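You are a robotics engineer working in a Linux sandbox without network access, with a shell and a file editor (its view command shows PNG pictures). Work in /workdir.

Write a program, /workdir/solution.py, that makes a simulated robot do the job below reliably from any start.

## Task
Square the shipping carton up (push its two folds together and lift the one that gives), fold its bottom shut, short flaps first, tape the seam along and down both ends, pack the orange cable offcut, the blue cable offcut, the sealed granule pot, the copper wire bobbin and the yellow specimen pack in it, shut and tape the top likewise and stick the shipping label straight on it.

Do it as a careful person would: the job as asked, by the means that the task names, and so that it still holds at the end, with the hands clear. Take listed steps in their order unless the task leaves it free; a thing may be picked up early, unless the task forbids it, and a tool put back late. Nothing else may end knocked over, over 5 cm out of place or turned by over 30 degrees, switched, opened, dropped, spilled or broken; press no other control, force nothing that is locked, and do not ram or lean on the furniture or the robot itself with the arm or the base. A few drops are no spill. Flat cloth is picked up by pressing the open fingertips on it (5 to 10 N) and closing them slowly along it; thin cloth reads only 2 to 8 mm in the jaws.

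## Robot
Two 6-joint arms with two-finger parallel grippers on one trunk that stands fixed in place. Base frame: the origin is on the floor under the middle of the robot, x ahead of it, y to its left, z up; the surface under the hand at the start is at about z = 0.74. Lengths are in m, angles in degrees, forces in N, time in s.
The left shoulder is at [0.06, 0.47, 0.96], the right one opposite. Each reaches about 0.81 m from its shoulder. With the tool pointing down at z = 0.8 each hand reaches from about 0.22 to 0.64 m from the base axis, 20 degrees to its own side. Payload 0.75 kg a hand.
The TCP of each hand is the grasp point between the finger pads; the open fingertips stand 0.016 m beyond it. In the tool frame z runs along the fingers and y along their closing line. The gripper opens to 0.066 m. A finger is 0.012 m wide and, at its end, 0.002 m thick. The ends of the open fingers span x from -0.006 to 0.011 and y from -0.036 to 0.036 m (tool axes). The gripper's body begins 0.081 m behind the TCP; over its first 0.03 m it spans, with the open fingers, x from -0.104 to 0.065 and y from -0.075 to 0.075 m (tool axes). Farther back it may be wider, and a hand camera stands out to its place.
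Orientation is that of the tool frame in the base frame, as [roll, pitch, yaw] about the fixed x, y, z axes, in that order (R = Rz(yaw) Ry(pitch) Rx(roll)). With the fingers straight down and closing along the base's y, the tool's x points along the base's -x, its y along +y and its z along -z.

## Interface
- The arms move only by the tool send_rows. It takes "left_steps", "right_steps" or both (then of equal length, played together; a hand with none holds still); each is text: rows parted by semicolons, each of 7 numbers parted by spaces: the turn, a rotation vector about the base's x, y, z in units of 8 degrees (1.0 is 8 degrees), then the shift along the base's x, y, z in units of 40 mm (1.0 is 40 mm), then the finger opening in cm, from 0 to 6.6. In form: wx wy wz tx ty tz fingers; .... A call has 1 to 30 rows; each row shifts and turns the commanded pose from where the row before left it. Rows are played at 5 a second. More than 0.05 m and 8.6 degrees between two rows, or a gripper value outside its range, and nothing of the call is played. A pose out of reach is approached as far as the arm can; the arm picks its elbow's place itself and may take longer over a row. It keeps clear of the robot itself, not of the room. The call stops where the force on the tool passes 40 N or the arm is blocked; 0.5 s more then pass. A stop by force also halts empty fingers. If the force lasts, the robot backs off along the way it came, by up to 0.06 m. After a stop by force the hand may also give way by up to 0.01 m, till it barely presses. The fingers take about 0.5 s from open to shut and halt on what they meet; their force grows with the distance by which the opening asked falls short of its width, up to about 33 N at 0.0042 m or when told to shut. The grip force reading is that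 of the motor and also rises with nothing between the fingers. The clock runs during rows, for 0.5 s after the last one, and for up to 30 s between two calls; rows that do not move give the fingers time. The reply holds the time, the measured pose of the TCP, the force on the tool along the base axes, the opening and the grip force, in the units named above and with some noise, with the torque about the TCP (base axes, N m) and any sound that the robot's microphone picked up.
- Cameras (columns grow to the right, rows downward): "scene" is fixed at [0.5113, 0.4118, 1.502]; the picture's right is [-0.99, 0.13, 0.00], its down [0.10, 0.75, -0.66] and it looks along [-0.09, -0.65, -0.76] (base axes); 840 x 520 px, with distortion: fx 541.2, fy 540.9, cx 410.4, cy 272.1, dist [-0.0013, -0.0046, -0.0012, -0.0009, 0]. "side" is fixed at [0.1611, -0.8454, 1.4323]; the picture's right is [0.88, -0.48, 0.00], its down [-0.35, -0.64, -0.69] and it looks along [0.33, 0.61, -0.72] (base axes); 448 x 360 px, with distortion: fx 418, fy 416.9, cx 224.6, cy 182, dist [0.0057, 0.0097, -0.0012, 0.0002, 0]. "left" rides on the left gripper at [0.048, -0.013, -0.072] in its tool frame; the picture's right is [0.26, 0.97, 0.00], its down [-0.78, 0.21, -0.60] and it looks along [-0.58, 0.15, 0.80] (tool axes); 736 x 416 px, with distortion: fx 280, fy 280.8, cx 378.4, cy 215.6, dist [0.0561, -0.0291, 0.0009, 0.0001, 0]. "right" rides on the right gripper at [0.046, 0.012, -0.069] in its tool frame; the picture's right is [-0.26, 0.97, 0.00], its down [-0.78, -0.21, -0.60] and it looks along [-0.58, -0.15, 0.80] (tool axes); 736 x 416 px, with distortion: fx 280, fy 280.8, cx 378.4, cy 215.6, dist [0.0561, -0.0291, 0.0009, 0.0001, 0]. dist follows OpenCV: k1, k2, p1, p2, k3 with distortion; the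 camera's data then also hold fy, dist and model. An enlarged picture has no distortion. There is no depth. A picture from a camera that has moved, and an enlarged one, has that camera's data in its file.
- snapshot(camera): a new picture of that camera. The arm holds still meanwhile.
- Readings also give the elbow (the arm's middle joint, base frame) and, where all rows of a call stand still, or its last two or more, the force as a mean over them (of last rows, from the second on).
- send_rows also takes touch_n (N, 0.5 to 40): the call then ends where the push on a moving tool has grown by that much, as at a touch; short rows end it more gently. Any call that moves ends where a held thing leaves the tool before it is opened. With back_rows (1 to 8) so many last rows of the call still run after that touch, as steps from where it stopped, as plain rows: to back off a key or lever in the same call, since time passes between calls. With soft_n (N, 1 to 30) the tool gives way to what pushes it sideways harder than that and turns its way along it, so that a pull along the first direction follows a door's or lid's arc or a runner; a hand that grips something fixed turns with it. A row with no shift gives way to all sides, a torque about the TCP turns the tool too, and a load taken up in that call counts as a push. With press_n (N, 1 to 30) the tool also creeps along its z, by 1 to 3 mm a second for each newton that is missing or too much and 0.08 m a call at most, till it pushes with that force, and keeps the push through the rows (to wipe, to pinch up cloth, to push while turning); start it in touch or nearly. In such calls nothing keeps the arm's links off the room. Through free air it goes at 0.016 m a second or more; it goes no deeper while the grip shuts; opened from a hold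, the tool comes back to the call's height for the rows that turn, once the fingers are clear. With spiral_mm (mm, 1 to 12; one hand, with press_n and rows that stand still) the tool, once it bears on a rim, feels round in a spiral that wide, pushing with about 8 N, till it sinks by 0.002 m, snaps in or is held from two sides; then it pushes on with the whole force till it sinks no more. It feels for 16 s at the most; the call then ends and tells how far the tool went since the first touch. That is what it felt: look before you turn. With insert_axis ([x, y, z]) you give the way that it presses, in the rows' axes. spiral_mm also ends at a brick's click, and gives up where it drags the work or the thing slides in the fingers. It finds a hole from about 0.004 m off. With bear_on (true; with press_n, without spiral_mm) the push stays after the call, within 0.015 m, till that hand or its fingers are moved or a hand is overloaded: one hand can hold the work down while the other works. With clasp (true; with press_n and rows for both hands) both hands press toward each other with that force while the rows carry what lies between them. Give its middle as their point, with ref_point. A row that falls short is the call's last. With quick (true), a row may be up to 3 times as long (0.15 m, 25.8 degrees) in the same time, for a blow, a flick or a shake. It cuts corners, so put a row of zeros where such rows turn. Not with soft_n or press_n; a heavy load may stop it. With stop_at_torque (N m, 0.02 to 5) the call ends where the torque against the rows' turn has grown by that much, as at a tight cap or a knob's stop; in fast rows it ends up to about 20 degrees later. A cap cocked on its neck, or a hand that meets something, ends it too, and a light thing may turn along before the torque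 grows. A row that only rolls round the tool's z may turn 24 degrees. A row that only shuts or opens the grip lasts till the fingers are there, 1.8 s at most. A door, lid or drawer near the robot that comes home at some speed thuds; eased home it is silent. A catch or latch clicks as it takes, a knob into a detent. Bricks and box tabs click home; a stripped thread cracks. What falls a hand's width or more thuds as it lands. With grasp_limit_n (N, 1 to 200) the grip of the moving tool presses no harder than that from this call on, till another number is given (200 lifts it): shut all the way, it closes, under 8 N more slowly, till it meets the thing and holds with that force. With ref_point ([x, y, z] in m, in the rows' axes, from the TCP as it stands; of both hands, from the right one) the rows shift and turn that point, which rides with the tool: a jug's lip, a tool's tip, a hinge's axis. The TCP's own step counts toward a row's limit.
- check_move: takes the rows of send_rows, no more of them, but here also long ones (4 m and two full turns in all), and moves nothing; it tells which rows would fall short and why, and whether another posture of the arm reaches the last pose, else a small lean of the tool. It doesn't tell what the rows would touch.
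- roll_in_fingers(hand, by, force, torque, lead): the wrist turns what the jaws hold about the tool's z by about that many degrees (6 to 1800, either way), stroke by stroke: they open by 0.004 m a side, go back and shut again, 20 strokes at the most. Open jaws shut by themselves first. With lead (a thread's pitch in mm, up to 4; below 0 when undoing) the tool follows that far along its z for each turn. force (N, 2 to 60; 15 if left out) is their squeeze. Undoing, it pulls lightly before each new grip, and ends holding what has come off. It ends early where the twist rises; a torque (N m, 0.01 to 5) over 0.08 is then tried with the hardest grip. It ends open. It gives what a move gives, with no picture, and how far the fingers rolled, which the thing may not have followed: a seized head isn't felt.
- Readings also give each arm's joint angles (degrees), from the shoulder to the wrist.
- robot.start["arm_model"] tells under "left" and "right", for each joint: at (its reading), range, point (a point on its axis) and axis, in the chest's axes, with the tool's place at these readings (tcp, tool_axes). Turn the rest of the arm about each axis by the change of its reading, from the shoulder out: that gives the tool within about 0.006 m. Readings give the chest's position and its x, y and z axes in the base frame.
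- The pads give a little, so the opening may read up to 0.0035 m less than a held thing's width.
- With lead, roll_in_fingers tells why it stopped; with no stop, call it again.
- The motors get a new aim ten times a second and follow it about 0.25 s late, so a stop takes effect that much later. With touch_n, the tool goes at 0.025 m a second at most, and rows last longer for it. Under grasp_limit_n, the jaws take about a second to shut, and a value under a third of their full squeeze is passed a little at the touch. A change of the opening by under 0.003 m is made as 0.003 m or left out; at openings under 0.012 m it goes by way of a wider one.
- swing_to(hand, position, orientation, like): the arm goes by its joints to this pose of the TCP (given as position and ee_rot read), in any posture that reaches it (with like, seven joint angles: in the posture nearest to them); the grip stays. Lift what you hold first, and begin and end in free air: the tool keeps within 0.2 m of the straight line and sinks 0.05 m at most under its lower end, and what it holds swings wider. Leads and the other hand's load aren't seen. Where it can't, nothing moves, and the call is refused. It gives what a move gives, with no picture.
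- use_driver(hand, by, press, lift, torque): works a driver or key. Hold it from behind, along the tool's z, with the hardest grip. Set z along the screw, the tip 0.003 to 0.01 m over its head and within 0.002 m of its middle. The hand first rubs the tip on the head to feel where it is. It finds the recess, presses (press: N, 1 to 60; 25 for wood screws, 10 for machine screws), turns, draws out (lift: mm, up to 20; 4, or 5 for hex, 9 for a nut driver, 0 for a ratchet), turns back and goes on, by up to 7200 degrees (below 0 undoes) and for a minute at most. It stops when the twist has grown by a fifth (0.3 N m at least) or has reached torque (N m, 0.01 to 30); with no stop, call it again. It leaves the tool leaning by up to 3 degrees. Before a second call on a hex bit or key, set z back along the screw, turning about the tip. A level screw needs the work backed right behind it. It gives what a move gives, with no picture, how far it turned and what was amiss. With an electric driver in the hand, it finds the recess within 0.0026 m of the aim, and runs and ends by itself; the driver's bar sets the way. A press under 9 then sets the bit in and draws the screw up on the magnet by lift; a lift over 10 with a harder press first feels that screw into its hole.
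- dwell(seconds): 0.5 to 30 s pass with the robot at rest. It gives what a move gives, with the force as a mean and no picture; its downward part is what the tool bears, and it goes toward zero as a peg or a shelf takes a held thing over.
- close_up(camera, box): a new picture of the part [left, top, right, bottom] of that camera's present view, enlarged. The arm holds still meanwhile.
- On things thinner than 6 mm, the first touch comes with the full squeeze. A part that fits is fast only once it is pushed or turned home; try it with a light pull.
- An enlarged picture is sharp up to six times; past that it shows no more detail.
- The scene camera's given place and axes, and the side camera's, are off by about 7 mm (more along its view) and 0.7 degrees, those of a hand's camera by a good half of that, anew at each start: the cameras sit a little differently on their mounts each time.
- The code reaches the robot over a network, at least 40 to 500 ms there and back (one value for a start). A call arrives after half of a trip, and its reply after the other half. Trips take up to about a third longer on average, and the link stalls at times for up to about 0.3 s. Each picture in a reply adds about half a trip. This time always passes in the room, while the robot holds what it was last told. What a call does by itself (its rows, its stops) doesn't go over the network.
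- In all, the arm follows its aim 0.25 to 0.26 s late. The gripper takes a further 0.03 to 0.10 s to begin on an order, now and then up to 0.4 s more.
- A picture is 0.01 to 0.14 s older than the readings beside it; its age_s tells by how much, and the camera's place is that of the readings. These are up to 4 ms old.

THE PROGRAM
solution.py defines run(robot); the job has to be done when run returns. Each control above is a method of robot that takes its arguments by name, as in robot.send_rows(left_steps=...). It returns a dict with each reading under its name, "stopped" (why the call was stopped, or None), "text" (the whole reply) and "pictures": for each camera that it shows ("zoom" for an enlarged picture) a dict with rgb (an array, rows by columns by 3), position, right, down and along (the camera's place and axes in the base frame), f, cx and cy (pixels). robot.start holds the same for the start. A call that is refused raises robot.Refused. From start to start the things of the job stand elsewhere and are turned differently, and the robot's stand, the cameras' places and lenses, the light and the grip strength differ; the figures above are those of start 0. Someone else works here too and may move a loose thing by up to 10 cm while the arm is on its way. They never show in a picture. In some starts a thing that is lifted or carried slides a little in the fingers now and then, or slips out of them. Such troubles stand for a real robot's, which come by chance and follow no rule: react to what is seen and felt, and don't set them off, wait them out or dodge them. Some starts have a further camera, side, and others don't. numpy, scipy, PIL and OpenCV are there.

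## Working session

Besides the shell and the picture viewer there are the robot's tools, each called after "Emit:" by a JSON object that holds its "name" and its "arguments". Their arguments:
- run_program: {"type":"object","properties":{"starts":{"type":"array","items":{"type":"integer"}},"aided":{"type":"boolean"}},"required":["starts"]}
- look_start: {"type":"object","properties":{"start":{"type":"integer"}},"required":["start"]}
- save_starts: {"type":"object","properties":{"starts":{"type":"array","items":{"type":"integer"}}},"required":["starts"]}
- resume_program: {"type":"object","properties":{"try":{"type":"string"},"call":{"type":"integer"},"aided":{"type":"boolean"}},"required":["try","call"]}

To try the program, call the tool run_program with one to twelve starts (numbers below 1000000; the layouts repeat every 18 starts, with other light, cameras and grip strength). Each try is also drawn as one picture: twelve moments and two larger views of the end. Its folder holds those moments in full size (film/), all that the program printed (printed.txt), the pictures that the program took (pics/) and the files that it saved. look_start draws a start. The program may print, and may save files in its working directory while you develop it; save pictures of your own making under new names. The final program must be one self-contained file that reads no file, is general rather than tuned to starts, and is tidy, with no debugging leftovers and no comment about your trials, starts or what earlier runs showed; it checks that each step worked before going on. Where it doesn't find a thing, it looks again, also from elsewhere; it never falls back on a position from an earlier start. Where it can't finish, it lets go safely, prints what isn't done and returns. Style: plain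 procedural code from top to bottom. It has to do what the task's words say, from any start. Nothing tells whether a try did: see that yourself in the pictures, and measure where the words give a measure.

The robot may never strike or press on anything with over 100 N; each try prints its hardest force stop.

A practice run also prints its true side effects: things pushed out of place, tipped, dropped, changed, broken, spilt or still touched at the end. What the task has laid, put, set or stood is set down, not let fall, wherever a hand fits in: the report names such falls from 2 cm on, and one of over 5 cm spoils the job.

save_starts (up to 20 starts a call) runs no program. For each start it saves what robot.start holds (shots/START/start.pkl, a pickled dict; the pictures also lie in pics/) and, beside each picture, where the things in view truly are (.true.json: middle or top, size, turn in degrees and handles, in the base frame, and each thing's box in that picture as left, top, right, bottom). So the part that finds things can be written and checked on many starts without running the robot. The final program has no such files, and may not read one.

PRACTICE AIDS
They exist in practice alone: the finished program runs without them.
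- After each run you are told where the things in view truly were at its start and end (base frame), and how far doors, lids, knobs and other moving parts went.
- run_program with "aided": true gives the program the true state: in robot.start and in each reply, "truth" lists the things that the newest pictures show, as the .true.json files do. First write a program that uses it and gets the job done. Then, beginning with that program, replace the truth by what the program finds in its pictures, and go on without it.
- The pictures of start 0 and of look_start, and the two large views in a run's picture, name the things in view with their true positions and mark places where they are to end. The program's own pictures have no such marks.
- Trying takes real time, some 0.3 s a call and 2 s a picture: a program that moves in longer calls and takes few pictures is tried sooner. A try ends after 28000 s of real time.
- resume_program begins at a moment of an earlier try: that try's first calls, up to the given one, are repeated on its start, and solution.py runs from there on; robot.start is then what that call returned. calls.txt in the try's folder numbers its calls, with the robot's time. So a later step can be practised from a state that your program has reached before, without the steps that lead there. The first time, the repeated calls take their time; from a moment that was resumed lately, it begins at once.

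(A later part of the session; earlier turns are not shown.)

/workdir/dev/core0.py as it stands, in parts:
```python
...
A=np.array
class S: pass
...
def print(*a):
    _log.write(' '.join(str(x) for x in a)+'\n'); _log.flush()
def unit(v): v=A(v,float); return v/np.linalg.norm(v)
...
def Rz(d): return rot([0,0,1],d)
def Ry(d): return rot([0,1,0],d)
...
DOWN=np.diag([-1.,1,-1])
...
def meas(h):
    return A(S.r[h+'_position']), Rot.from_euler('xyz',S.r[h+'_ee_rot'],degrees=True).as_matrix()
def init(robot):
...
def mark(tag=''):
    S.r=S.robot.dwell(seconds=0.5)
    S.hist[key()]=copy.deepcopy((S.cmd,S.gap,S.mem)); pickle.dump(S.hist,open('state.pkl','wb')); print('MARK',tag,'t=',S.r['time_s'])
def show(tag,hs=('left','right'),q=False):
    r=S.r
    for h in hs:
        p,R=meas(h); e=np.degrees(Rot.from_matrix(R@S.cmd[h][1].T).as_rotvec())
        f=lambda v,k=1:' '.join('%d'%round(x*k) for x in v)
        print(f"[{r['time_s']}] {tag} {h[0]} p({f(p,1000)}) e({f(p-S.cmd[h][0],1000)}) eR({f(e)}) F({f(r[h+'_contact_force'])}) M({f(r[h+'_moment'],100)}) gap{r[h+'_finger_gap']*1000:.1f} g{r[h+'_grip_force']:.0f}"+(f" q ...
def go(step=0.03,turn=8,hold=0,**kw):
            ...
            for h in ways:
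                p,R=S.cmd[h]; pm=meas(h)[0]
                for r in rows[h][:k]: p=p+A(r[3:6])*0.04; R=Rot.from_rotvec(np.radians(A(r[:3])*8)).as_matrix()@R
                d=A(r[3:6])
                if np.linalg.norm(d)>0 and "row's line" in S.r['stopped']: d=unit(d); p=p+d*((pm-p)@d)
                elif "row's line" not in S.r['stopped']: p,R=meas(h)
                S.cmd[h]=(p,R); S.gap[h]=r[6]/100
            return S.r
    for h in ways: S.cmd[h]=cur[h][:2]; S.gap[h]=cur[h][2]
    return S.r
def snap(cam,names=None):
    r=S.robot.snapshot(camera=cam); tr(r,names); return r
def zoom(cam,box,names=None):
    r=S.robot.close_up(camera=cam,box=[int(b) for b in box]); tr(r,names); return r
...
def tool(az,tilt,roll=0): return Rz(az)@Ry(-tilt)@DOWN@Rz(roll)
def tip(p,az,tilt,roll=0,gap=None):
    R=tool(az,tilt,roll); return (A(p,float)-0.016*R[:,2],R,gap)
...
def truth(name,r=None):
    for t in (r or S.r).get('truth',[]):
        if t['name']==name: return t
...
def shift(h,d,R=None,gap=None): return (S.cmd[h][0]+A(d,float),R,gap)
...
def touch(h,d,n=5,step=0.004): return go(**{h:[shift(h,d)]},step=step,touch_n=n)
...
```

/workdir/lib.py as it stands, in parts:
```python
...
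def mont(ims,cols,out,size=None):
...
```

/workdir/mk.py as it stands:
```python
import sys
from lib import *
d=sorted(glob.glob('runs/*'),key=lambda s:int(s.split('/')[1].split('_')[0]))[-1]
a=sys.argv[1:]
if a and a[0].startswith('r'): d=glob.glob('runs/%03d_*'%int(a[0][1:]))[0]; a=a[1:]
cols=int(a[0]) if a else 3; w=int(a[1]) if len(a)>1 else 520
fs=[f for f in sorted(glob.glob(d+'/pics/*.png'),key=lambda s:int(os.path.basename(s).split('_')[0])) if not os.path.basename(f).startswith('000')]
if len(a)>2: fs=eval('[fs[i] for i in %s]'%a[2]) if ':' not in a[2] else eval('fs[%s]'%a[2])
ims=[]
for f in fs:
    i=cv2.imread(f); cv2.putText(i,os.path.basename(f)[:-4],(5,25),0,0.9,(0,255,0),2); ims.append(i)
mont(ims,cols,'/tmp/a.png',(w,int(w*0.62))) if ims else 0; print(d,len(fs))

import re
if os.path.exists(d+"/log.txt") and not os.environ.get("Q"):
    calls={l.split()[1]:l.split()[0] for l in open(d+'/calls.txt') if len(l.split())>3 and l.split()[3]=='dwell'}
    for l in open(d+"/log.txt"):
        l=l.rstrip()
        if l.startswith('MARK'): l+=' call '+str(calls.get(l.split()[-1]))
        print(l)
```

Emit:
{"name": "run_program", "arguments": {"starts": [14], "aided": true}}

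```text
start 14: the program ran to its end; ended at 53 s after 35 calls; force stops 2, the hardest at 49 N; side effects: none; picture: runs/011_start14/film.png
truly, at the start (base frame, m): shipping carton middle [0.44, -0.215, 0.742], turned -90.0 degrees; orange cable offcut middle [0.375, -0.04, 0.754], turned 0.0 degrees; shipping carton inside top [0.395, -0.215, 0.828], turned -90.0 degrees; blue cable offcut middle [0.375, 0.02, 0.752], turned 0.0 degrees; sealed granule pot middle [0.378, 0.122, 0.76], turned 159.0 degrees; copper wire bobbin middle [0.504, 0.208, 0.758], turned 161.0 degrees; yellow specimen pack middle [0.51, 0.115, 0.754], turned -90.0 degrees; shipping label middle [0.56, 0.0, 0.815], turned -90.0 degrees; shipping carton front bottom flap middle [0.346, -0.215, 0.742], turned to 0.0 degrees (shut 90.0, open 0.0); shipping carton left bottom flap middle [0.35, -0.18, 0.749], turned to 0.0 degrees (shut 90.0, open 0.0); shipping carton back bottom flap middle [0.346, -0.385, 0.752], turned to 0.0 degrees (shut 90.0, open 0.0); shipping carton left wall middle [0.44, -0.18, 0.749], turned to 2.0 degrees (shut 90.0, open 0.0); shipping carton back wall middle [0.44, -0.385, 0.752], turned to 178.0 degrees (shut 90.0, open 0.0); shipping carton right bottom flap middle [0.35, -0.42, 0.745], turned to -0.0 degrees (shut 90.0, open 0.0); shipping carton right wall middle [0.44, -0.42, 0.745], turned to 2.0 degrees (shut 90.0, open 0.0); shipping carton front top flap middle [0.534, -0.215, 0.742], turned to 0.0 degrees (shut 90.0, open 0.0)
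truly, at the end (base frame, m): shipping carton middle [0.44, -0.215, 0.742], turned -90.0 degrees; orange cable offcut middle [0.375, -0.04, 0.754], turned 0.0 degrees; shipping carton inside top [0.395, -0.215, 0.828], turned -90.0 degrees; blue cable offcut middle [0.375, 0.02, 0.752], turned 0.0 degrees; sealed granule pot middle [0.378, 0.122, 0.76], turned 159.0 degrees; copper wire bobbin middle [0.504, 0.208, 0.758], turned 161.0 degrees; yellow specimen pack middle [0.51, 0.115, 0.754], turned -90.0 degrees; shipping label middle [0.56, 0.0, 0.815], turned -90.0 degrees; red tape gun middle [0.457, -0.619, 0.769], turned 9.0 degrees; shipping carton right bottom flap middle [0.35, -0.42, 0.745], turned to -0.0 degrees (shut 90.0, open 0.0); shipping carton right wall middle [0.44, -0.42, 0.745], turned to 2.0 degrees (shut 90.0, open 0.0); shipping carton back bottom flap middle [0.346, -0.385, 0.752], turned to 0.0 degrees (shut 90.0, open 0.0); shipping carton back wall middle [0.44, -0.385, 0.752], turned to 178.0 degrees (shut 90.0, open 0.0); shipping carton right top flap middle [0.53, -0.42, 0.745], turned to -0.0 degrees (shut 90.0, open 0.0); shipping carton back top flap middle [0.534, -0.385, 0.752], turned to 0.0 degrees (shut 90.0, open 0.0); shipping carton front bottom flap middle [0.346, -0.215, 0.742], turned to 0.0 degrees (shut 90.0, open 0.0)
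truly, parts that move: shipping carton front bottom flap turns from 90 (shut) to 0 (open) degrees: 0 at the start, 0 to 0 on the way, 0 at the end; shipping carton left bottom flap turns from 90 (shut) to 0 (open) degrees: 0 at the start, 0 to 0 on the way, 0 at the end; shipping carton back bottom flap turns from 90 (shut) to 0 (open) degrees: 0 at the start, 0 to 0 on the way, 0 at the end; shipping carton left wall turns from 90 (shut) to 0 (open) degrees: 2 at the start, 2 to 2 on the way, 2 at the end; shipping carton back wall turns from 90 (shut) to 0 (open) degrees: 178 at the start, 178 to 178 on the way, 178 at the end; shipping carton right bottom flap turns from 90 (shut) to 0 (open) degrees: -0 at the start, -0 to -0 on the way, -0 at the end; shipping carton right wall turns from 90 (shut) to 0 (open) degrees: 2 at the start, 2 to 2 on the way, 2 at the end; shipping carton front top flap turns from 90 (shut) to 0 (open) degrees: 0 at the start, 0 to 0 on the way, 0 at the end
```

```bash
cd /workdir; python3 mk.py 3 520
```

```text
runs/011_start14 10
   G  c [-97.   8. 202.] h [ -4.  -9. 201.] {'yaw': 10.0, 'tilt': 0, 'foot_top_z': [0.74, 0.798]}
=== a 0
[7.3] at r p(414 -655 759) e(-1 1 6) eR(1 0 0) F(1 -1 3) M(4 15 -1) gap50.0 g0
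[9.2] shut r p(414 -655 758) e(0 1 5) eR(1 -1 0) F(0 -2 3) M(13 7 -11) gap20.3 g21
   G  c [-49.  15. -11.] h [ 44.  -6. -12.] {'yaw': 12.0, 'tilt': 0, 'foot_top_z': [0.74, 0.798]}
[12.8] up r p(406 -652 859) e(-8 4 -14) eR(2 2 0) F(-1 1 -10) M(-17 8 0) gap20.0 g21
   G  c [-50.  15.  15.] h [ 29.  -3. -34.] {'yaw': 12.0, 'tilt': 32, 'foot_top_z': [0.733, 0.951]}
MARK held0 t= 14.3 call 9
   G after c [-50.  19.  53.] h [45.  9. 55.] {'yaw': 6.0, 'tilt': 0, 'foot_top_z': [0.74, 0.798]}
=== a 25
[24.1] at r p(397 -642 760) e(-6 1 6) eR(1 0 1) F(-15 5 17) M(41 35 34) gap50.5 g1
STOP row 1 (right hand): F passed its limit at 40 N (the readings are from after the stop)
[25.1] shut r p(398 -641 760) e(0 0 0) eR(0 0 0) F(-2 2 0) M(-13 -1 -9) gap34.0 g0
   G  c [-53.  14.  15.] h [ 31.   0. -25.] {'yaw': 5.0, 'tilt': 0, 'foot_top_z': [0.74, 0.798]}
[28.7] up r p(392 -635 865) e(-7 6 -16) eR(2 2 1) F(1 0 -10) M(-26 24 -13) gap21.8 g21
   G  c [-55.  12.  26.] h [ 22.  -4. -28.] {'yaw': 7.0, 'tilt': 11, 'foot_top_z': [0.803, 0.923]}
MARK held25 t= 30.2 call 20
   G after c [-57.   8.  84.] h [ 28. -10.  44.] {'yaw': 7.0, 'tilt': 0, 'foot_top_z': [0.74, 0.798]}
=== a 45
[40.3] at r p(377 -649 764) e(-5 2 7) eR(0 0 0) F(-25 4 28) M(64 60 71) gap51.0 g3
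STOP row 1 (right hand): F passed its limit at 49 N (the readings are from after the stop)
[41.2] shut r p(378 -647 765) e(0 0 0) eR(0 0 0) F(0 -1 1) M(2 -7 8) gap50.3 g0
   G  c [-60.  27.  54.] h [  6.  12. -13.] {'yaw': 7.0, 'tilt': 0, 'foot_top_z': [0.74, 0.798]}
[44.8] up r p(374 -643 872) e(-4 5 -13) eR(1 2 0) F(2 0 -9) M(-27 19 -14) gap21.8 g21
   G  c [-30.  14.  82.] h [-4. -2. -8.] {'yaw': 9.0, 'tilt': 29, 'foot_top_z': [0.729, 0.937]}
MARK held45 t= 46.3 call 31
   G after c [-68.  20. 121.] h [-3. -1. 56.] {'yaw': 9.0, 'tilt': 0, 'foot_top_z': [0.74, 0.798]}
```

View /tmp/a.png

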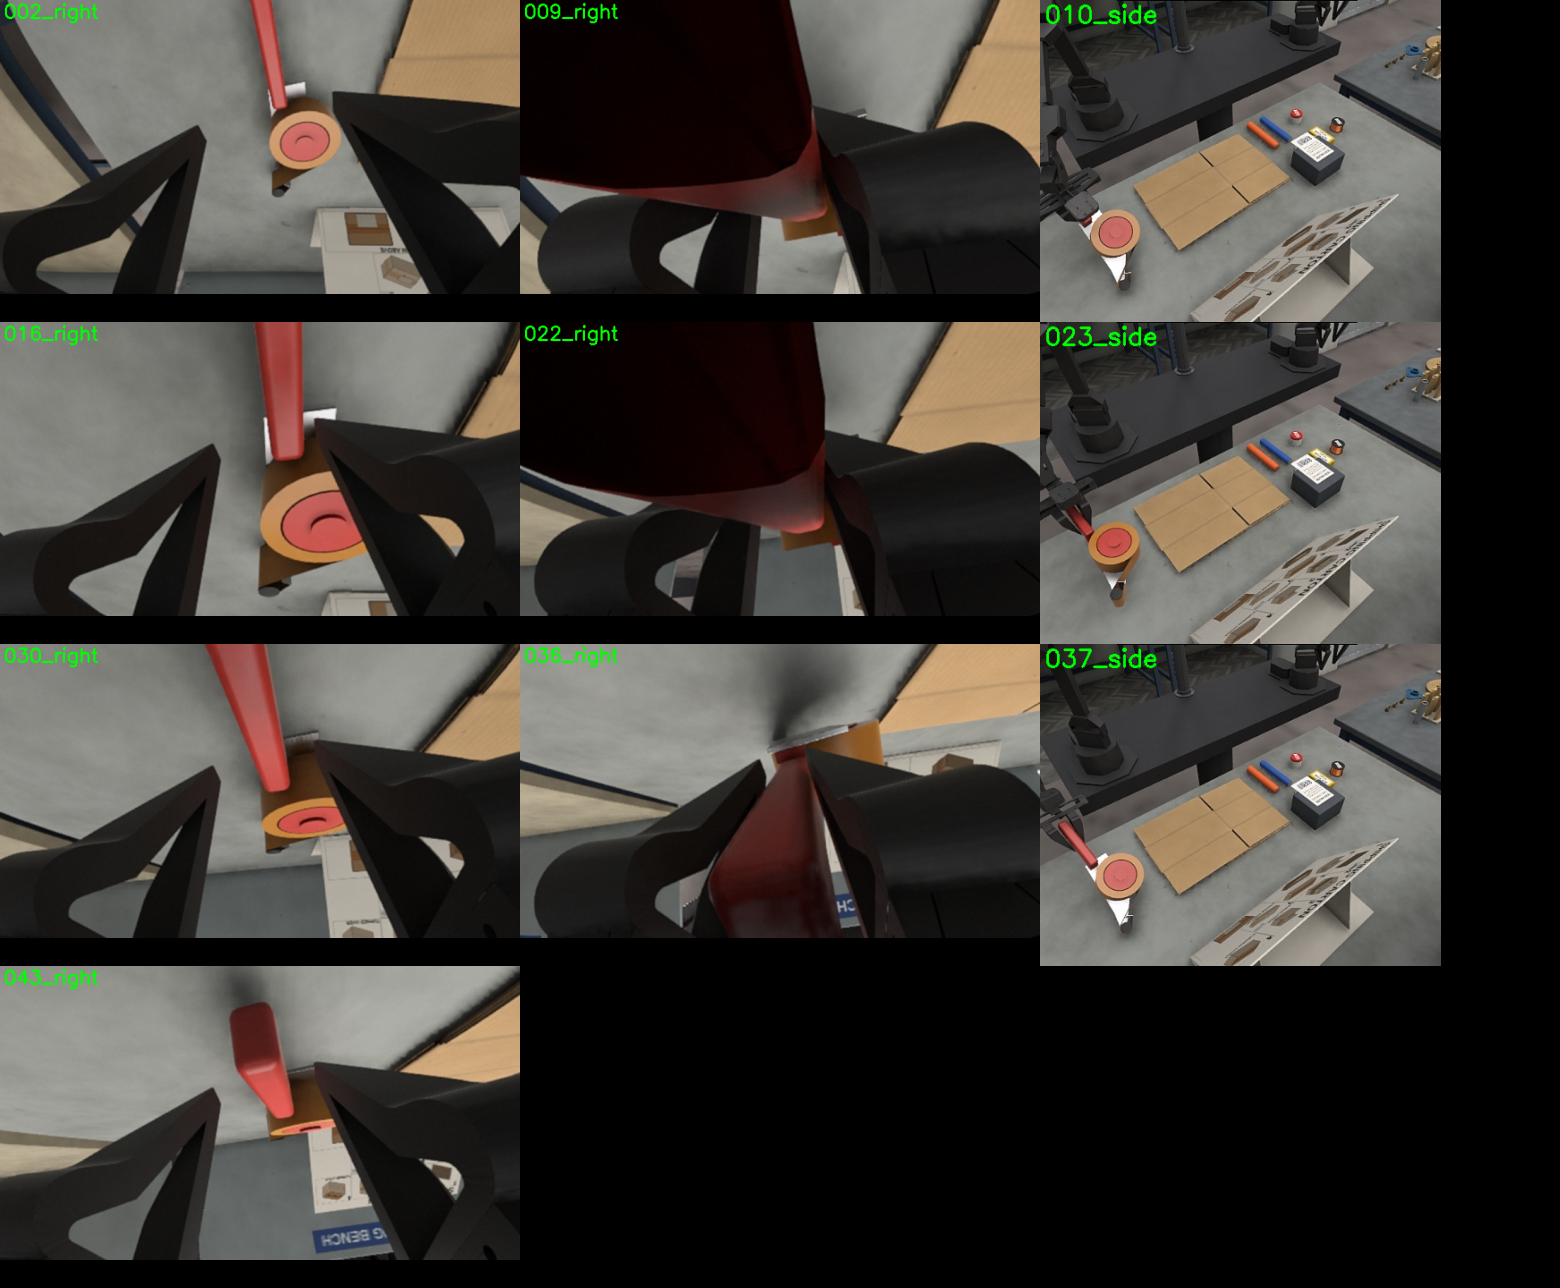

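```bash
cd /workdir; cat > dev/gun0.py <<'EOF'
def gunrel():
    """gun frame in the tool frame (from truth)"""
    t=truth('red tape gun'); p,R=meas('right')
    h=R.T@(A(t['handles'][0])-p); d=R.T@(A(t['centre'])-A(t['handles'][0]))
    a=np.degrees(np.arctan2(d[2],-d[0])); s=np.degrees(np.arcsin(d[1]/np.linalg.norm(d)))-10.3
    print('   G a=%.1f side=%.1f h'%(a,s),np.round(h*1000))
    G=Ry(a)@np.stack([[-1,0,0],[0,1,0],[0,0,-1.]],1)@Rz(s)
    return h,G
def others():
    for t in S.r.get('truth',[]):
        if 'tape' in t['name'] and 'gun' not in t['name']: print('   ',t)
ROLLER=A([0.235,-0.0335,0])
def gunpose(P,trav,phi):
    """tool pose with the roller's centre at P, travelling along trav, gun phi degrees from straight down"""
    h,G=S.mem['gun']; t=np.radians(phi)
    u=-Z*np.cos(t)+trav*np.sin(t); v=-trav*np.cos(t)-Z*np.sin(t)
    R=np.stack([u,v,np.cross(u,v)],1)@G.T
    return (A(P)-R@(h+G@ROLLER),R)
def say():
    t=S.r['text']; i=t.find('sound')
    if i>=0: print('   SOUND',t[i:i+100].split('\n')[0])
def pickgun(hc,yaw,a=15,du=0.035):
    u=Rz(yaw)[:,0]; R=tool(yaw,a); g=hc+u*du-Z*0.008
    go(right=[(g-R[:,2]*0.08,R,0.05)]); go(right=[(g,R)],step=0.01); show('at',['right'])
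    go(right=[(None,None,0)],hold=4)
    go(right=[shift('right',Z*0.10,tool(yaw,35))],step=0.005,turn=1); go(right=[shift('right',Z*0.1)],step=0.01,hold=2); show('up',['right'])
EOF
cat > dev/e8.py <<'EOF'
def run(robot):
    init(robot)
    hc=A([0.37,-0.664,0.769]); yaw=10
    go(left=[([0.3,0.3,1.05],DOWN)],right=[(hc+Z*0.2,tool(yaw,0),0.066)]); snap('right')
    pickgun(hc,yaw); S.mem['gun']=gunrel()
    X=A([1.,0,0])
    go(right=[gunpose([0.54,-0.3,0.85],-X,-10)],left=[tip([0.33,-0.125,0.80],-70,30,0,0)],step=0.02,turn=4,hold=2); show('vert',['right'],q=True); S.mem['gun']=gunrel()
    touch('left',-Z*0.08); go(left=[shift('left',-Z*0.02)])
    go(right=[gunpose([0.54,-0.27,0.79],-X,-10)],step=0.01); gunrel(); snap('side'); mark('above')
    for z in(0.765,0.755,0.745):
        go(right=[gunpose([0.54,-0.27,z],-X,-10)],step=0.004,hold=1); show('z',['right']); gunrel(); say()
    for x in(0.50,0.45,0.40):
        go(right=[gunpose([x,-0.27,z],-X,-10)],step=0.005,hold=1); show('x',['right']); gunrel(); say()
    snap('side'); others(); zoom('side',[130,120,290,250]); snap('scene'); others(); mark('laid')
    go(right=[gunpose([0.39,-0.27,0.81],-X,-10)],step=0.005,hold=1); show('lift',['right']); gunrel(); say(); zoom('side',[130,120,290,250]); others()
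    print(S.r['text'][:1500])
EOF
cat dev/core0.py dev/gun0.py dev/e8.py > solution.py
```

```text
(no output)
```

Emit:
{"name": "run_program", "arguments": {"starts": [14], "aided": true}}

```text
start 14: the program ran to its end; ended at 50 s after 25 calls; force stops 0; side effects: ship carton left bottom is still touched; ship gun is still touched; picture: runs/012_start14/film.png
truly, at the start (base frame, m): shipping carton middle [0.44, -0.215, 0.742], turned -90.0 degrees; orange cable offcut middle [0.375, -0.04, 0.754], turned 0.0 degrees; shipping carton inside top [0.395, -0.215, 0.828], turned -90.0 degrees; blue cable offcut middle [0.375, 0.02, 0.752], turned 0.0 degrees; sealed granule pot middle [0.378, 0.122, 0.76], turned 159.0 degrees; copper wire bobbin middle [0.504, 0.208, 0.758], turned 161.0 degrees; yellow specimen pack middle [0.51, 0.115, 0.754], turned -90.0 degrees; shipping label middle [0.56, 0.0, 0.815], turned -90.0 degrees; shipping carton front bottom flap middle [0.346, -0.215, 0.742], turned to 0.0 degrees (shut 90.0, open 0.0); shipping carton left bottom flap middle [0.35, -0.18, 0.749], turned to 0.0 degrees (shut 90.0, open 0.0); shipping carton back bottom flap middle [0.346, -0.385, 0.752], turned to 0.0 degrees (shut 90.0, open 0.0); shipping carton left wall middle [0.44, -0.18, 0.749], turned to 2.0 degrees (shut 90.0, open 0.0); shipping carton back wall middle [0.44, -0.385, 0.752], turned to 178.0 degrees (shut 90.0, open 0.0); shipping carton right bottom flap middle [0.35, -0.42, 0.745], turned to -0.0 degrees (shut 90.0, open 0.0); shipping carton right wall middle [0.44, -0.42, 0.745], turned to 2.0 degrees (shut 90.0, open 0.0); shipping carton front top flap middle [0.534, -0.215, 0.742], turned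 to 0.0 degrees (shut 90.0, open 0.0)
truly, at the end (base frame, m): shipping carton middle [0.442, -0.218, 0.742], turned -90.0 degrees; orange cable offcut middle [0.375, -0.04, 0.754], turned 0.0 degrees; shipping carton inside top [0.397, -0.219, 0.829], turned -90.0 degrees; blue cable offcut middle [0.375, 0.02, 0.752], turned 0.0 degrees; sealed granule pot middle [0.378, 0.122, 0.76], turned 159.0 degrees; copper wire bobbin middle [0.504, 0.208, 0.758], turned 161.0 degrees; yellow specimen pack middle [0.51, 0.115, 0.754], turned -90.0 degrees; shipping label middle [0.56, 0.0, 0.815], turned -90.0 degrees; shipping carton left bottom flap middle [0.352, -0.184, 0.748], turned to 0.4 degrees (shut 90.0, open 0.0); red tape gun middle [0.41, -0.28, 0.943], turned -30.0 degrees; shipping carton front bottom flap middle [0.348, -0.219, 0.742], turned to -0.0 degrees (shut 90.0, open 0.0); shipping carton left wall middle [0.441, -0.183, 0.749], turned to 2.0 degrees (shut 90.0, open 0.0); shipping carton left top flap middle [0.531, -0.183, 0.748], turned to 0.2 degrees (shut 90.0, open 0.0); shipping carton front top flap middle [0.535, -0.218, 0.742], turned to 0.1 degrees (shut 90.0, open 0.0); shipping carton back bottom flap middle [0.348, -0.389, 0.752], turned to 0.0 degrees (shut 90.0, open 0.0); label feeder middle [0.586, 0.0, 0.777], turned -90.0 degrees
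truly, parts that move: shipping carton front bottom flap turns from 90 (shut) to 0 (open) degrees: 0 at the start, -0.1 to 0 on the way, -0 at the end; shipping carton left bottom flap turns from 90 (shut) to 0 (open) degrees: 0 at the start, 0 to 0.4 on the way, 0.4 at the end; shipping carton back bottom flap turns from 90 (shut) to 0 (open) degrees: 0 at the start, 0 to 0 on the way, 0 at the end; shipping carton left wall turns from 90 (shut) to 0 (open) degrees: 2 at the start, 2 to 2 on the way, 2 at the end; shipping carton back wall turns from 90 (shut) to 0 (open) degrees: 178 at the start, 178 to 178 on the way, 178 at the end; shipping carton right bottom flap turns from 90 (shut) to 0 (open) degrees: -0 at the start, -0 to -0 on the way, -0 at the end; shipping carton right wall turns from 90 (shut) to 0 (open) degrees: 2 at the start, 2 to 2 on the way, 2 at the end; shipping carton front top flap turns from 90 (shut) to 0 (open) degrees: 0 at the start, 0 to 0.1 on the way, 0.1 at the end
```

```bash
cd /workdir; python3 mk.py 2 600 2:
```

```text
runs/012_start14 4
[7.3] at r p(399 -655 765) e(-6 3 4) eR(1 0 0) F(-5 2 2) M(10 10 3) gap50.0 g0
[16.8] up r p(399 -655 946) e(-6 3 -15) eR(2 2 1) F(1 -1 -9) M(-26 23 -13) gap21.8 g20
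   G a=60.3 side=-0.1 h [  8.  -5. -24.]
[23.4] vert r p(541 -300 1056) e(0 -4 -7) eR(-2 1 -1) F(-12 -2 -9) M(1 -1 -6) gap21.8 g21 q(10 20 68 27 79 96)
   G a=59.0 side=3.2 h [  5.  -2. -19.]
STOP row 14 (left hand): F touch
   G a=58.3 side=3.7 h [  5.  -2. -18.]
MARK above t= 31.1 call 13
[33.3] z r p(535 -268 984) e(-2 -3 1) eR(-1 1 -1) F(3 1 4) M(1 34 11) gap21.8 g20
   G a=58.7 side=3.6 h [  4.  -2. -18.]
[34.8] z r p(536 -265 983) e(0 -1 10) eR(0 0 -1) F(6 1 15) M(-17 51 6) gap21.8 g20
   G a=57.3 side=2.7 h [  6.  -2. -19.]
[36.2] z r p(538 -264 983) e(2 0 19) eR(0 -1 -1) F(6 2 20) M(-10 49 7) gap22.1 g21
   G a=56.2 side=1.0 h [  6.  -1. -19.]
[38.6] x r p(501 -266 979) e(5 -1 15) eR(-1 -2 0) F(9 2 16) M(9 -74 10) gap23.0 g22
   G a=57.6 side=9.2 h [  6.  -5. -20.]
[41.5] x r p(452 -266 979) e(6 -2 15) eR(0 -3 1) F(8 2 15) M(3 -78 13) gap23.2 g21
   G a=57.3 side=10.1 h [  6.  -5. -20.]
[44.3] x r p(403 -267 978) e(6 -3 14) eR(-1 -3 1) F(8 0 16) M(-16 -81 13) gap23.2 g21
   G a=56.9 side=10.0 h [  6.  -5. -21.]
MARK laid t= 46.0 call 23
[49.6] lift r p(385 -270 1011) e(-2 -5 -17) eR(-3 3 0) F(1 0 -10) M(17 -2 -9) gap21.8 g20
   G a=58.0 side=3.8 h [  6.  -2. -21.]
time_s: 49.6
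left_position: [0.3285, -0.1157, 0.7672]
left_ee_rot: [-178.7, 30.8, 110.5]
left_contact_force: [0.4, 2.2, 9.4]
left_moment: [0.13, 0.07, 0.01]
left_finger_gap: 0.0
left_grip_force: 15.5
left_joint angles: [64.1, 55.0, 0.0, 63.7, 7.8, 31.0, -11.4]
left_elbow: [0.1822, 0.218, 1.0831]
right_position: [0.3847, -0.2695, 1.0113]
right_ee_rot: [175.7, -28.3, 91.8]
right_contact_force: [0.9, 0.4, -9.6]
right_moment: [0.17, -0.02, -0.09]
right_finger_gap: 0.0218
right_grip_force: 20.3
right_joint angles: [18.7, -3.7, 0.0, 108.5, 28.5, 64.8, 98.0]
right_elbow: [0.0981, -0.457, 1.2628]
right joints allow a turn about the tool's z of: [70.0, -270.0]
chest position: [-0.0, -0.0, 0.9601]
chest axes: [[1.0, 0.0, 0.0001], [0.0, 1.0, -0.0001], [-0.0001, 0.0001, 1.0]]
```

View /tmp/a.png

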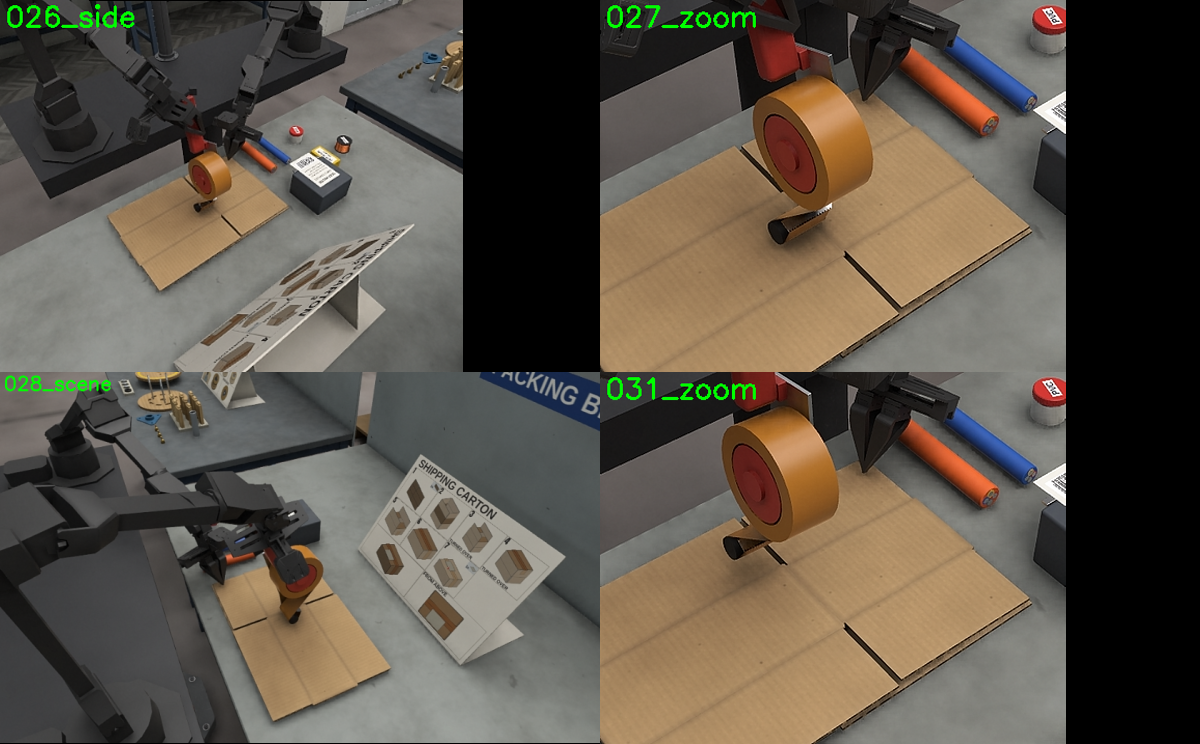

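```bash
cd /workdir; cat > dev/e9.py <<'EOF'
def proj(p,P):
    d=A(P)-p['position']; z=d@p['along']; return A([p['f']*(d@p['right'])/z+p['cx'],p['f']*(d@p['down'])/z+p['cy']])
def zoomat(cam,P,half):
    p=S.robot.start['pictures'][cam] if cam in S.robot.start['pictures'] else None
    if p is None or cam in('left','right'): p=S.robot.snapshot(camera=cam)['pictures'][cam]
    p={k:A(v) for k,v in p.items()}
    c=proj(p,P); r=half*p['f']/np.linalg.norm(A(P)-p['position'])
    return zoom(cam,[c[0]-r*1.6,c[1]-r,c[0]+r*1.6,c[1]+r])
def run(robot):
    init(robot); X=A([1.,0,0])
    go(left=[shift('left',Z*0.1),([0.3,0.2,1.0],DOWN)])
    for P,tv,ph in(([0.36,-0.35,1.05],unit([-1,0.5,0]),60),([0.40,-0.35,0.95],unit([-1,0.5,0]),0),([0.40,-0.35,0.95],unit([-1,-0.5,0]),20)):
        go(right=[gunpose(P,tv,ph)],step=0.02,turn=4,hold=2); show('p',['right'],q=True); zoomat('side',P,0.05)
    zoomat('scene',P,0.04)
EOF
cat dev/core0.py dev/gun0.py dev/e9.py > solution.py
```

```text
(no output)
```

Emit:
{"name": "resume_program", "arguments": {"try": "012_start14", "call": 13, "aided": true}}

```text
start 14: the program ran to its end; ended at 48 s after 12 calls; force stops 0; side effects: ship gun is still touched; picture: runs/013_start14/film.png
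truly, at the start (base frame, m): shipping carton middle [0.44, -0.215, 0.742], turned -90.0 degrees; orange cable offcut middle [0.375, -0.04, 0.754], turned 0.0 degrees; shipping carton inside top [0.395, -0.215, 0.828], turned -90.0 degrees; blue cable offcut middle [0.375, 0.02, 0.752], turned 0.0 degrees; sealed granule pot middle [0.378, 0.122, 0.76], turned 159.0 degrees; copper wire bobbin middle [0.504, 0.208, 0.758], turned 161.0 degrees; yellow specimen pack middle [0.51, 0.115, 0.754], turned -90.0 degrees; shipping label middle [0.56, 0.0, 0.815], turned -90.0 degrees; shipping carton front bottom flap middle [0.346, -0.215, 0.742], turned to 0.0 degrees (shut 90.0, open 0.0); shipping carton left bottom flap middle [0.35, -0.18, 0.749], turned to 0.0 degrees (shut 90.0, open 0.0); shipping carton back bottom flap middle [0.346, -0.385, 0.752], turned to 0.0 degrees (shut 90.0, open 0.0); shipping carton left wall middle [0.44, -0.18, 0.749], turned to 2.0 degrees (shut 90.0, open 0.0); shipping carton back wall middle [0.44, -0.385, 0.752], turned to 178.0 degrees (shut 90.0, open 0.0); shipping carton right bottom flap middle [0.35, -0.42, 0.745], turned to -0.0 degrees (shut 90.0, open 0.0); shipping carton right wall middle [0.44, -0.42, 0.745], turned to 2.0 degrees (shut 90.0, open 0.0); shipping carton front top flap middle [0.534, -0.215, 0.742], turned to 0.0 degrees (shut 90.0, open 0.0)
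truly, at the end (base frame, m): shipping carton middle [0.437, -0.214, 0.742], turned -90.0 degrees; orange cable offcut middle [0.375, -0.04, 0.754], turned 0.0 degrees; shipping carton inside top [0.393, -0.213, 0.829], turned -90.0 degrees; blue cable offcut middle [0.375, 0.02, 0.752], turned 0.0 degrees; sealed granule pot middle [0.378, 0.122, 0.76], turned 159.0 degrees; copper wire bobbin middle [0.504, 0.208, 0.758], turned 161.0 degrees; yellow specimen pack middle [0.51, 0.115, 0.754], turned -90.0 degrees; shipping label middle [0.56, 0.0, 0.815], turned -90.0 degrees; red tape gun middle [0.515, -0.226, 1.01], turned -13.0 degrees; shipping carton left top flap middle [0.528, -0.179, 0.749], turned to 0.0 degrees (shut 90.0, open 0.0); shipping carton left wall middle [0.438, -0.179, 0.749], turned to 2.0 degrees (shut 90.0, open 0.0); shipping carton front top flap middle [0.531, -0.215, 0.742], turned to 0.0 degrees (shut 90.0, open 0.0); shipping carton left bottom flap middle [0.348, -0.178, 0.748], turned to 0.4 degrees (shut 90.0, open 0.0); shipping carton back top flap middle [0.53, -0.384, 0.752], turned to 0.0 degrees (shut 90.0, open 0.0); shipping carton back wall middle [0.436, -0.384, 0.752], turned to 178.0 degrees (shut 90.0, open 0.0); shipping carton front bottom flap middle [0.344, -0.213, 0.742], turned to -0.0 degrees (shut 90.0, open 0.0)
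truly, parts that move: shipping carton front bottom flap turns from 90 (shut) to 0 (open) degrees: 0 at the start, 0 to 0 on the way, -0 at the end; shipping carton left bottom flap turns from 90 (shut) to 0 (open) degrees: 0 at the start, 0 to 0.4 on the way, 0.4 at the end; shipping carton back bottom flap turns from 90 (shut) to 0 (open) degrees: 0 at the start, 0 to 0 on the way, 0 at the end; shipping carton left wall turns from 90 (shut) to 0 (open) degrees: 2 at the start, 2 to 2 on the way, 2 at the end; shipping carton back wall turns from 90 (shut) to 0 (open) degrees: 178 at the start, 178 to 178 on the way, 178 at the end; shipping carton right bottom flap turns from 90 (shut) to 0 (open) degrees: -0 at the start, -0 to -0 on the way, -0 at the end; shipping carton right wall turns from 90 (shut) to 0 (open) degrees: 2 at the start, 2 to 2 on the way, 2 at the end; shipping carton front top flap turns from 90 (shut) to 0 (open) degrees: 0 at the start, 0 to 0 on the way, 0 at the end
```

```bash
cd /workdir; python3 - <<'EOF'
from lib import *
d=sorted(glob.glob('runs/*'))[-1]
fs=sorted(glob.glob(d+'/pics/*zoom.png')); print(fs); mont(fs,2,'/tmp/a.png',(600,372)); print(open(d+'/log.txt').read())
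EOF
```

```text
['runs/013_start14/pics/023_zoom.png', 'runs/013_start14/pics/027_zoom.png', 'runs/013_start14/pics/030_zoom.png', 'runs/013_start14/pics/032_zoom.png']
resumed /workdir/runs/012_start14/state.pkl 0.0004 
[38.0] p r p(544 -371 1069) e(-1 65 -59) eR(-8 -25 10) F(-6 1 -6) M(7 -25 -11) gap21.8 g21 q(-3 51 19 52 126 138)
[42.4] p r p(432 -294 1103) e(-1 66 -63) eR(-18 -19 10) F(9 2 0) M(12 43 7) gap21.8 g20 q(23 -8 96 4 63 123)
[46.8] p r p(489 -233 1084) e(-3 65 -57) eR(9 -24 11) F(-15 -6 -11) M(-5 1 -14) gap21.8 g20 q(19 34 40 28 111 80)
```

View /tmp/a.png

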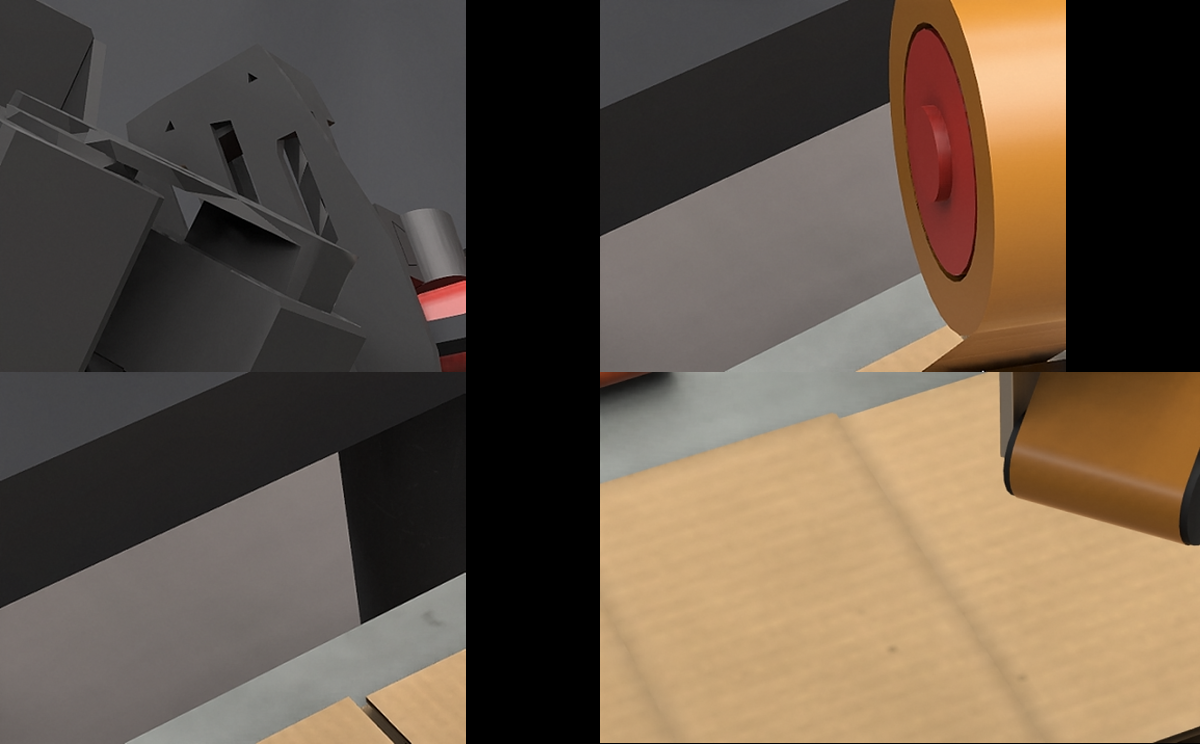

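```bash
cd /workdir; ls runs/00[2-5]*/pics | grep -v json | tr '\n' ' '; python3 - <<'EOF'
from lib import *
fs=sorted(glob.glob('runs/00[2-5]*/pics/*zoom.png'))
ims=[]
for f in fs:
    i=cv2.imread(f); cv2.putText(i,f[5:8]+'/'+os.path.basename(f)[:3],(5,55),0,2,(0,255,0),4); ims.append(i)
mont(ims,5,'/tmp/a.png',(260,161))
EOF
```

```text
runs/002_start14/pics: 000_left.png 000_right.png 000_scene.png 000_side.png 001_zoom.png 002_zoom.png 003_zoom.png 004_zoom.png 005_zoom.png 006_zoom.png 007_side.png 009_right.png  runs/003_start14/pics: 000_left.png 000_right.png 000_scene.png 000_side.png  runs/004_start14/pics: 000_left.png 000_right.png 000_scene.png 000_side.png 012_right.png 014_right.png 018_right.png 020_right.png 024_right.png 026_right.png  runs/005_start14/pics: 000_left.png 000_right.png 000_scene.png 000_side.png 005_scene.png 006_left.png 007_right.png 009_scene.png 011_scene.png 013_scene.png 015_scene.png 017_scene.png 020_scene.png 
```

View /tmp/a.png

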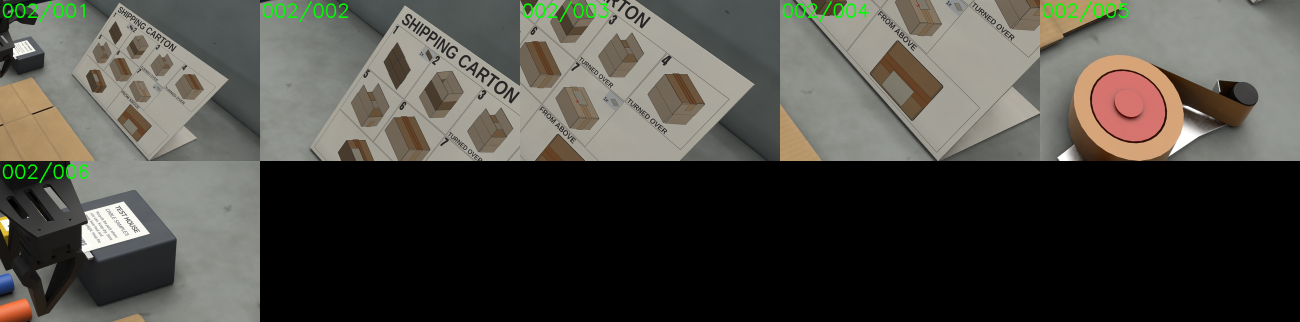

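```bash
cd /workdir; python3 - <<'EOF'
from lib import *
a=cv2.imread('runs/002_start14/pics/005_zoom.png')
b=cv2.imread('runs/012_start14/pics/031_zoom.png')[200:420,150:450]
c=cv2.imread('runs/012_start14/pics/027_zoom.png')[250:470,220:520]
mont([a,b,c],3,'/tmp/a.png',(520,380))
EOF
```

```text
(no output)
```

View /tmp/a.png

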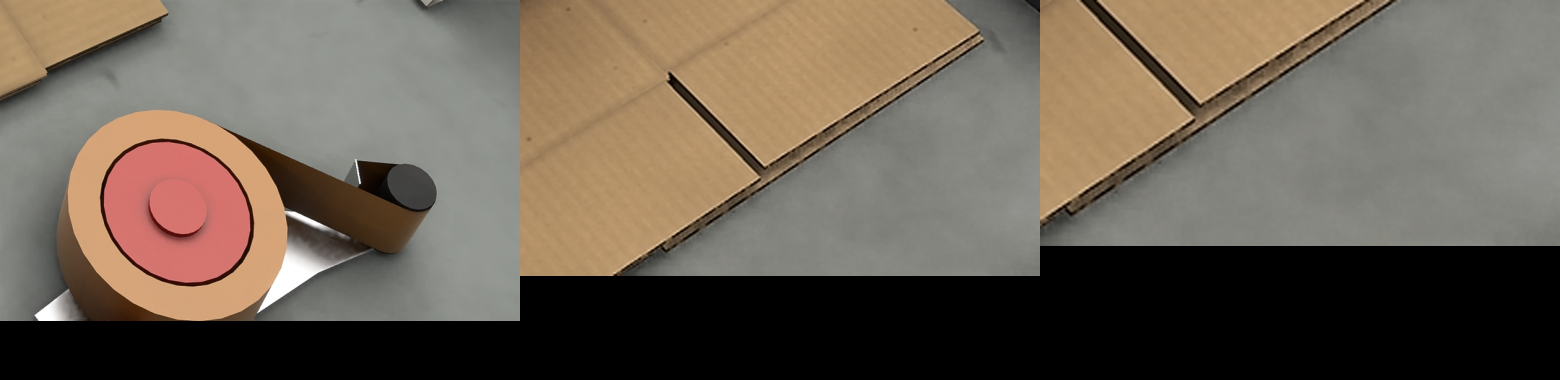

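```bash
cd /workdir; python3 - <<'EOF'
s=open('dev/core0.py').read()
s=s.replace("""    for h in ways: S.cmd[h]=cur[h][:2]; S.gap[h]=cur[h][2]
""","""    for h in ways: S.cmd[h]=cur[h][:2]; S.gap[h]=cur[h][2]
    ex=[l for l in S.r['text'].split('\\n') if not re.match(r'(time_s|left_|right_|chest|(left|right) joints allow|truth)',l) and l.strip()]
    if ex: print('   TXT',' | '.join(ex)[:400])
""")
s+='''
def proj(p,P):
    d=A(P)-p['position']; z=d@p['along']; return A([p['f']*(d@p['right'])/z+p['cx'],p['f']*(d@p['down'])/z+p['cy']])
def zoomat(cam,P,half):
    if cam in('left','right') or cam not in S.mem: S.mem[cam]={k:A(v) for k,v in S.robot.snapshot(camera=cam)['pictures'][cam].items() if k!='rgb'}
    p=S.mem[cam]
    c=proj(p,P); r=half*p['f']/np.linalg.norm(A(P)-p['position'])
    return zoom(cam,[max(0,c[0]-r*1.6),max(0,c[1]-r),c[0]+r*1.6,c[1]+r])
'''
open('dev/core0.py','w').write(s)
s=open('mk.py').read()
s=s.replace("if len(a)>2:","if os.environ.get('K'): fs=[f for f in fs if any(k in os.path.basename(f) for k in os.environ['K'].split(','))]\nif len(a)>2:")
open('mk.py','w').write(s)
EOF
cat > dev/e9.py <<'EOF'
def run(robot):
    init(robot); X=A([1.,0,0])
    go(left=[shift('left',Z*0.1),([0.3,0.2,1.0],DOWN)])
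    for x0,y,z0,ph in((0.50,-0.18,0.762,-30),(0.55,-0.35,0.762,-55),(0.50,-0.58,0.752,-30),(0.50,-0.44,0.762,15)):
        print('==',y,ph)
        go(right=[gunpose([x0,y,0.82],-X,ph)],step=0.02,turn=4); S.mem['gun']=gunrel()
        go(right=[gunpose([x0,y,z0-0.012],-X,ph)],step=0.006,hold=3); show('down',['right'])
        go(right=[gunpose([x0-0.11,y,z0-0.012],-X,ph)],step=0.004); show('x',['right']); gunrel(); others()
        go(right=[gunpose([x0-0.11,y,z0+0.05],-X,ph)],step=0.006); show('up',['right'])
        zoomat('side',[x0-0.06,y,0.77],0.08); others()
EOF
cat dev/core0.py dev/gun0.py dev/e9.py > solution.py
```

```text
(no output)
```

Emit:
{"name": "resume_program", "arguments": {"try": "012_start14", "call": 13, "aided": true}}

```text
start 14: the program ran to its end; ended at 99 s after 22 calls; force stops 0; side effects: ship gun is still touched; picture: runs/014_start14/film.png
truly, at the start (base frame, m): shipping carton middle [0.44, -0.215, 0.742], turned -90.0 degrees; orange cable offcut middle [0.375, -0.04, 0.754], turned 0.0 degrees; shipping carton inside top [0.395, -0.215, 0.828], turned -90.0 degrees; blue cable offcut middle [0.375, 0.02, 0.752], turned 0.0 degrees; sealed granule pot middle [0.378, 0.122, 0.76], turned 159.0 degrees; copper wire bobbin middle [0.504, 0.208, 0.758], turned 161.0 degrees; yellow specimen pack middle [0.51, 0.115, 0.754], turned -90.0 degrees; shipping label middle [0.56, 0.0, 0.815], turned -90.0 degrees; shipping carton front bottom flap middle [0.346, -0.215, 0.742], turned to 0.0 degrees (shut 90.0, open 0.0); shipping carton left bottom flap middle [0.35, -0.18, 0.749], turned to 0.0 degrees (shut 90.0, open 0.0); shipping carton back bottom flap middle [0.346, -0.385, 0.752], turned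 to 0.0 degrees (shut 90.0, open 0.0); shipping carton left wall middle [0.44, -0.18, 0.749], turned to 2.0 degrees (shut 90.0, open 0.0); shipping carton back wall middle [0.44, -0.385, 0.752], turned to 178.0 degrees (shut 90.0, open 0.0); shipping carton right bottom flap middle [0.35, -0.42, 0.745], turned to -0.0 degrees (shut 90.0, open 0.0); shipping carton right wall middle [0.44, -0.42, 0.745], turned to 2.0 degrees (shut 90.0, open 0.0); shipping carton front top flap middle [0.534, -0.215, 0.742], turned to 0.0 degrees (shut 90.0, open 0.0)
truly, at the end (base frame, m): shipping carton middle [0.437, -0.214, 0.742], turned -90.0 degrees; orange cable offcut middle [0.375, -0.04, 0.754], turned 0.0 degrees; shipping carton inside top [0.393, -0.213, 0.828], turned -90.0 degrees; blue cable offcut middle [0.375, 0.02, 0.752], turned 0.0 degrees; sealed granule pot middle [0.378, 0.122, 0.76], turned 159.0 degrees; copper wire bobbin middle [0.504, 0.208, 0.758], turned 161.0 degrees; yellow specimen pack middle [0.51, 0.115, 0.754], turned -90.0 degrees; shipping label middle [0.56, 0.0, 0.815], turned -90.0 degrees; red tape gun middle [0.439, -0.461, 0.904], turned -173.0 degrees; shipping carton right wall middle [0.436, -0.419, 0.745], turned to 2.0 degrees (shut 90.0, open 0.0); shipping carton back wall middle [0.436, -0.384, 0.752], turned to 178.0 degrees (shut 90.0, open 0.0); shipping carton right top flap middle [0.525, -0.42, 0.745], turned to 0.0 degrees (shut 90.0, open 0.0); shipping carton back top flap middle [0.53, -0.384, 0.751], turned to 0.3 degrees (shut 90.0, open 0.0); shipping carton right bottom flap middle [0.346, -0.418, 0.745], turned to -0.0 degrees (shut 90.0, open 0.0); shipping carton back bottom flap middle [0.342, -0.383,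 0.751], turned to 0.4 degrees (shut 90.0, open 0.0); shipping carton front top flap middle [0.531, -0.215, 0.742], turned to 0.0 degrees (shut 90.0, open 0.0)
truly, parts that move: shipping carton front bottom flap turns from 90 (shut) to 0 (open) degrees: 0 at the start, 0 to 0 on the way, 0 at the end; shipping carton left bottom flap turns from 90 (shut) to 0 (open) degrees: 0 at the start, 0 to 0.4 on the way, 0.3 at the end; shipping carton back bottom flap turns from 90 (shut) to 0 (open) degrees: 0 at the start, 0 to 0.4 on the way, 0.4 at the end; shipping carton left wall turns from 90 (shut) to 0 (open) degrees: 2 at the start, 2 to 2 on the way, 2 at the end; shipping carton back wall turns from 90 (shut) to 0 (open) degrees: 178 at the start, 178 to 178 on the way, 178 at the end; shipping carton right bottom flap turns from 90 (shut) to 0 (open) degrees: -0 at the start, -0 to 0.1 on the way, -0 at the end; shipping carton right wall turns from 90 (shut) to 0 (open) degrees: 2 at the start, 2 to 2 on the way, 2 at the end; shipping carton front top flap turns from 90 (shut) to 0 (open) degrees: 0 at the start, 0 to 0 on the way, 0 at the end
```

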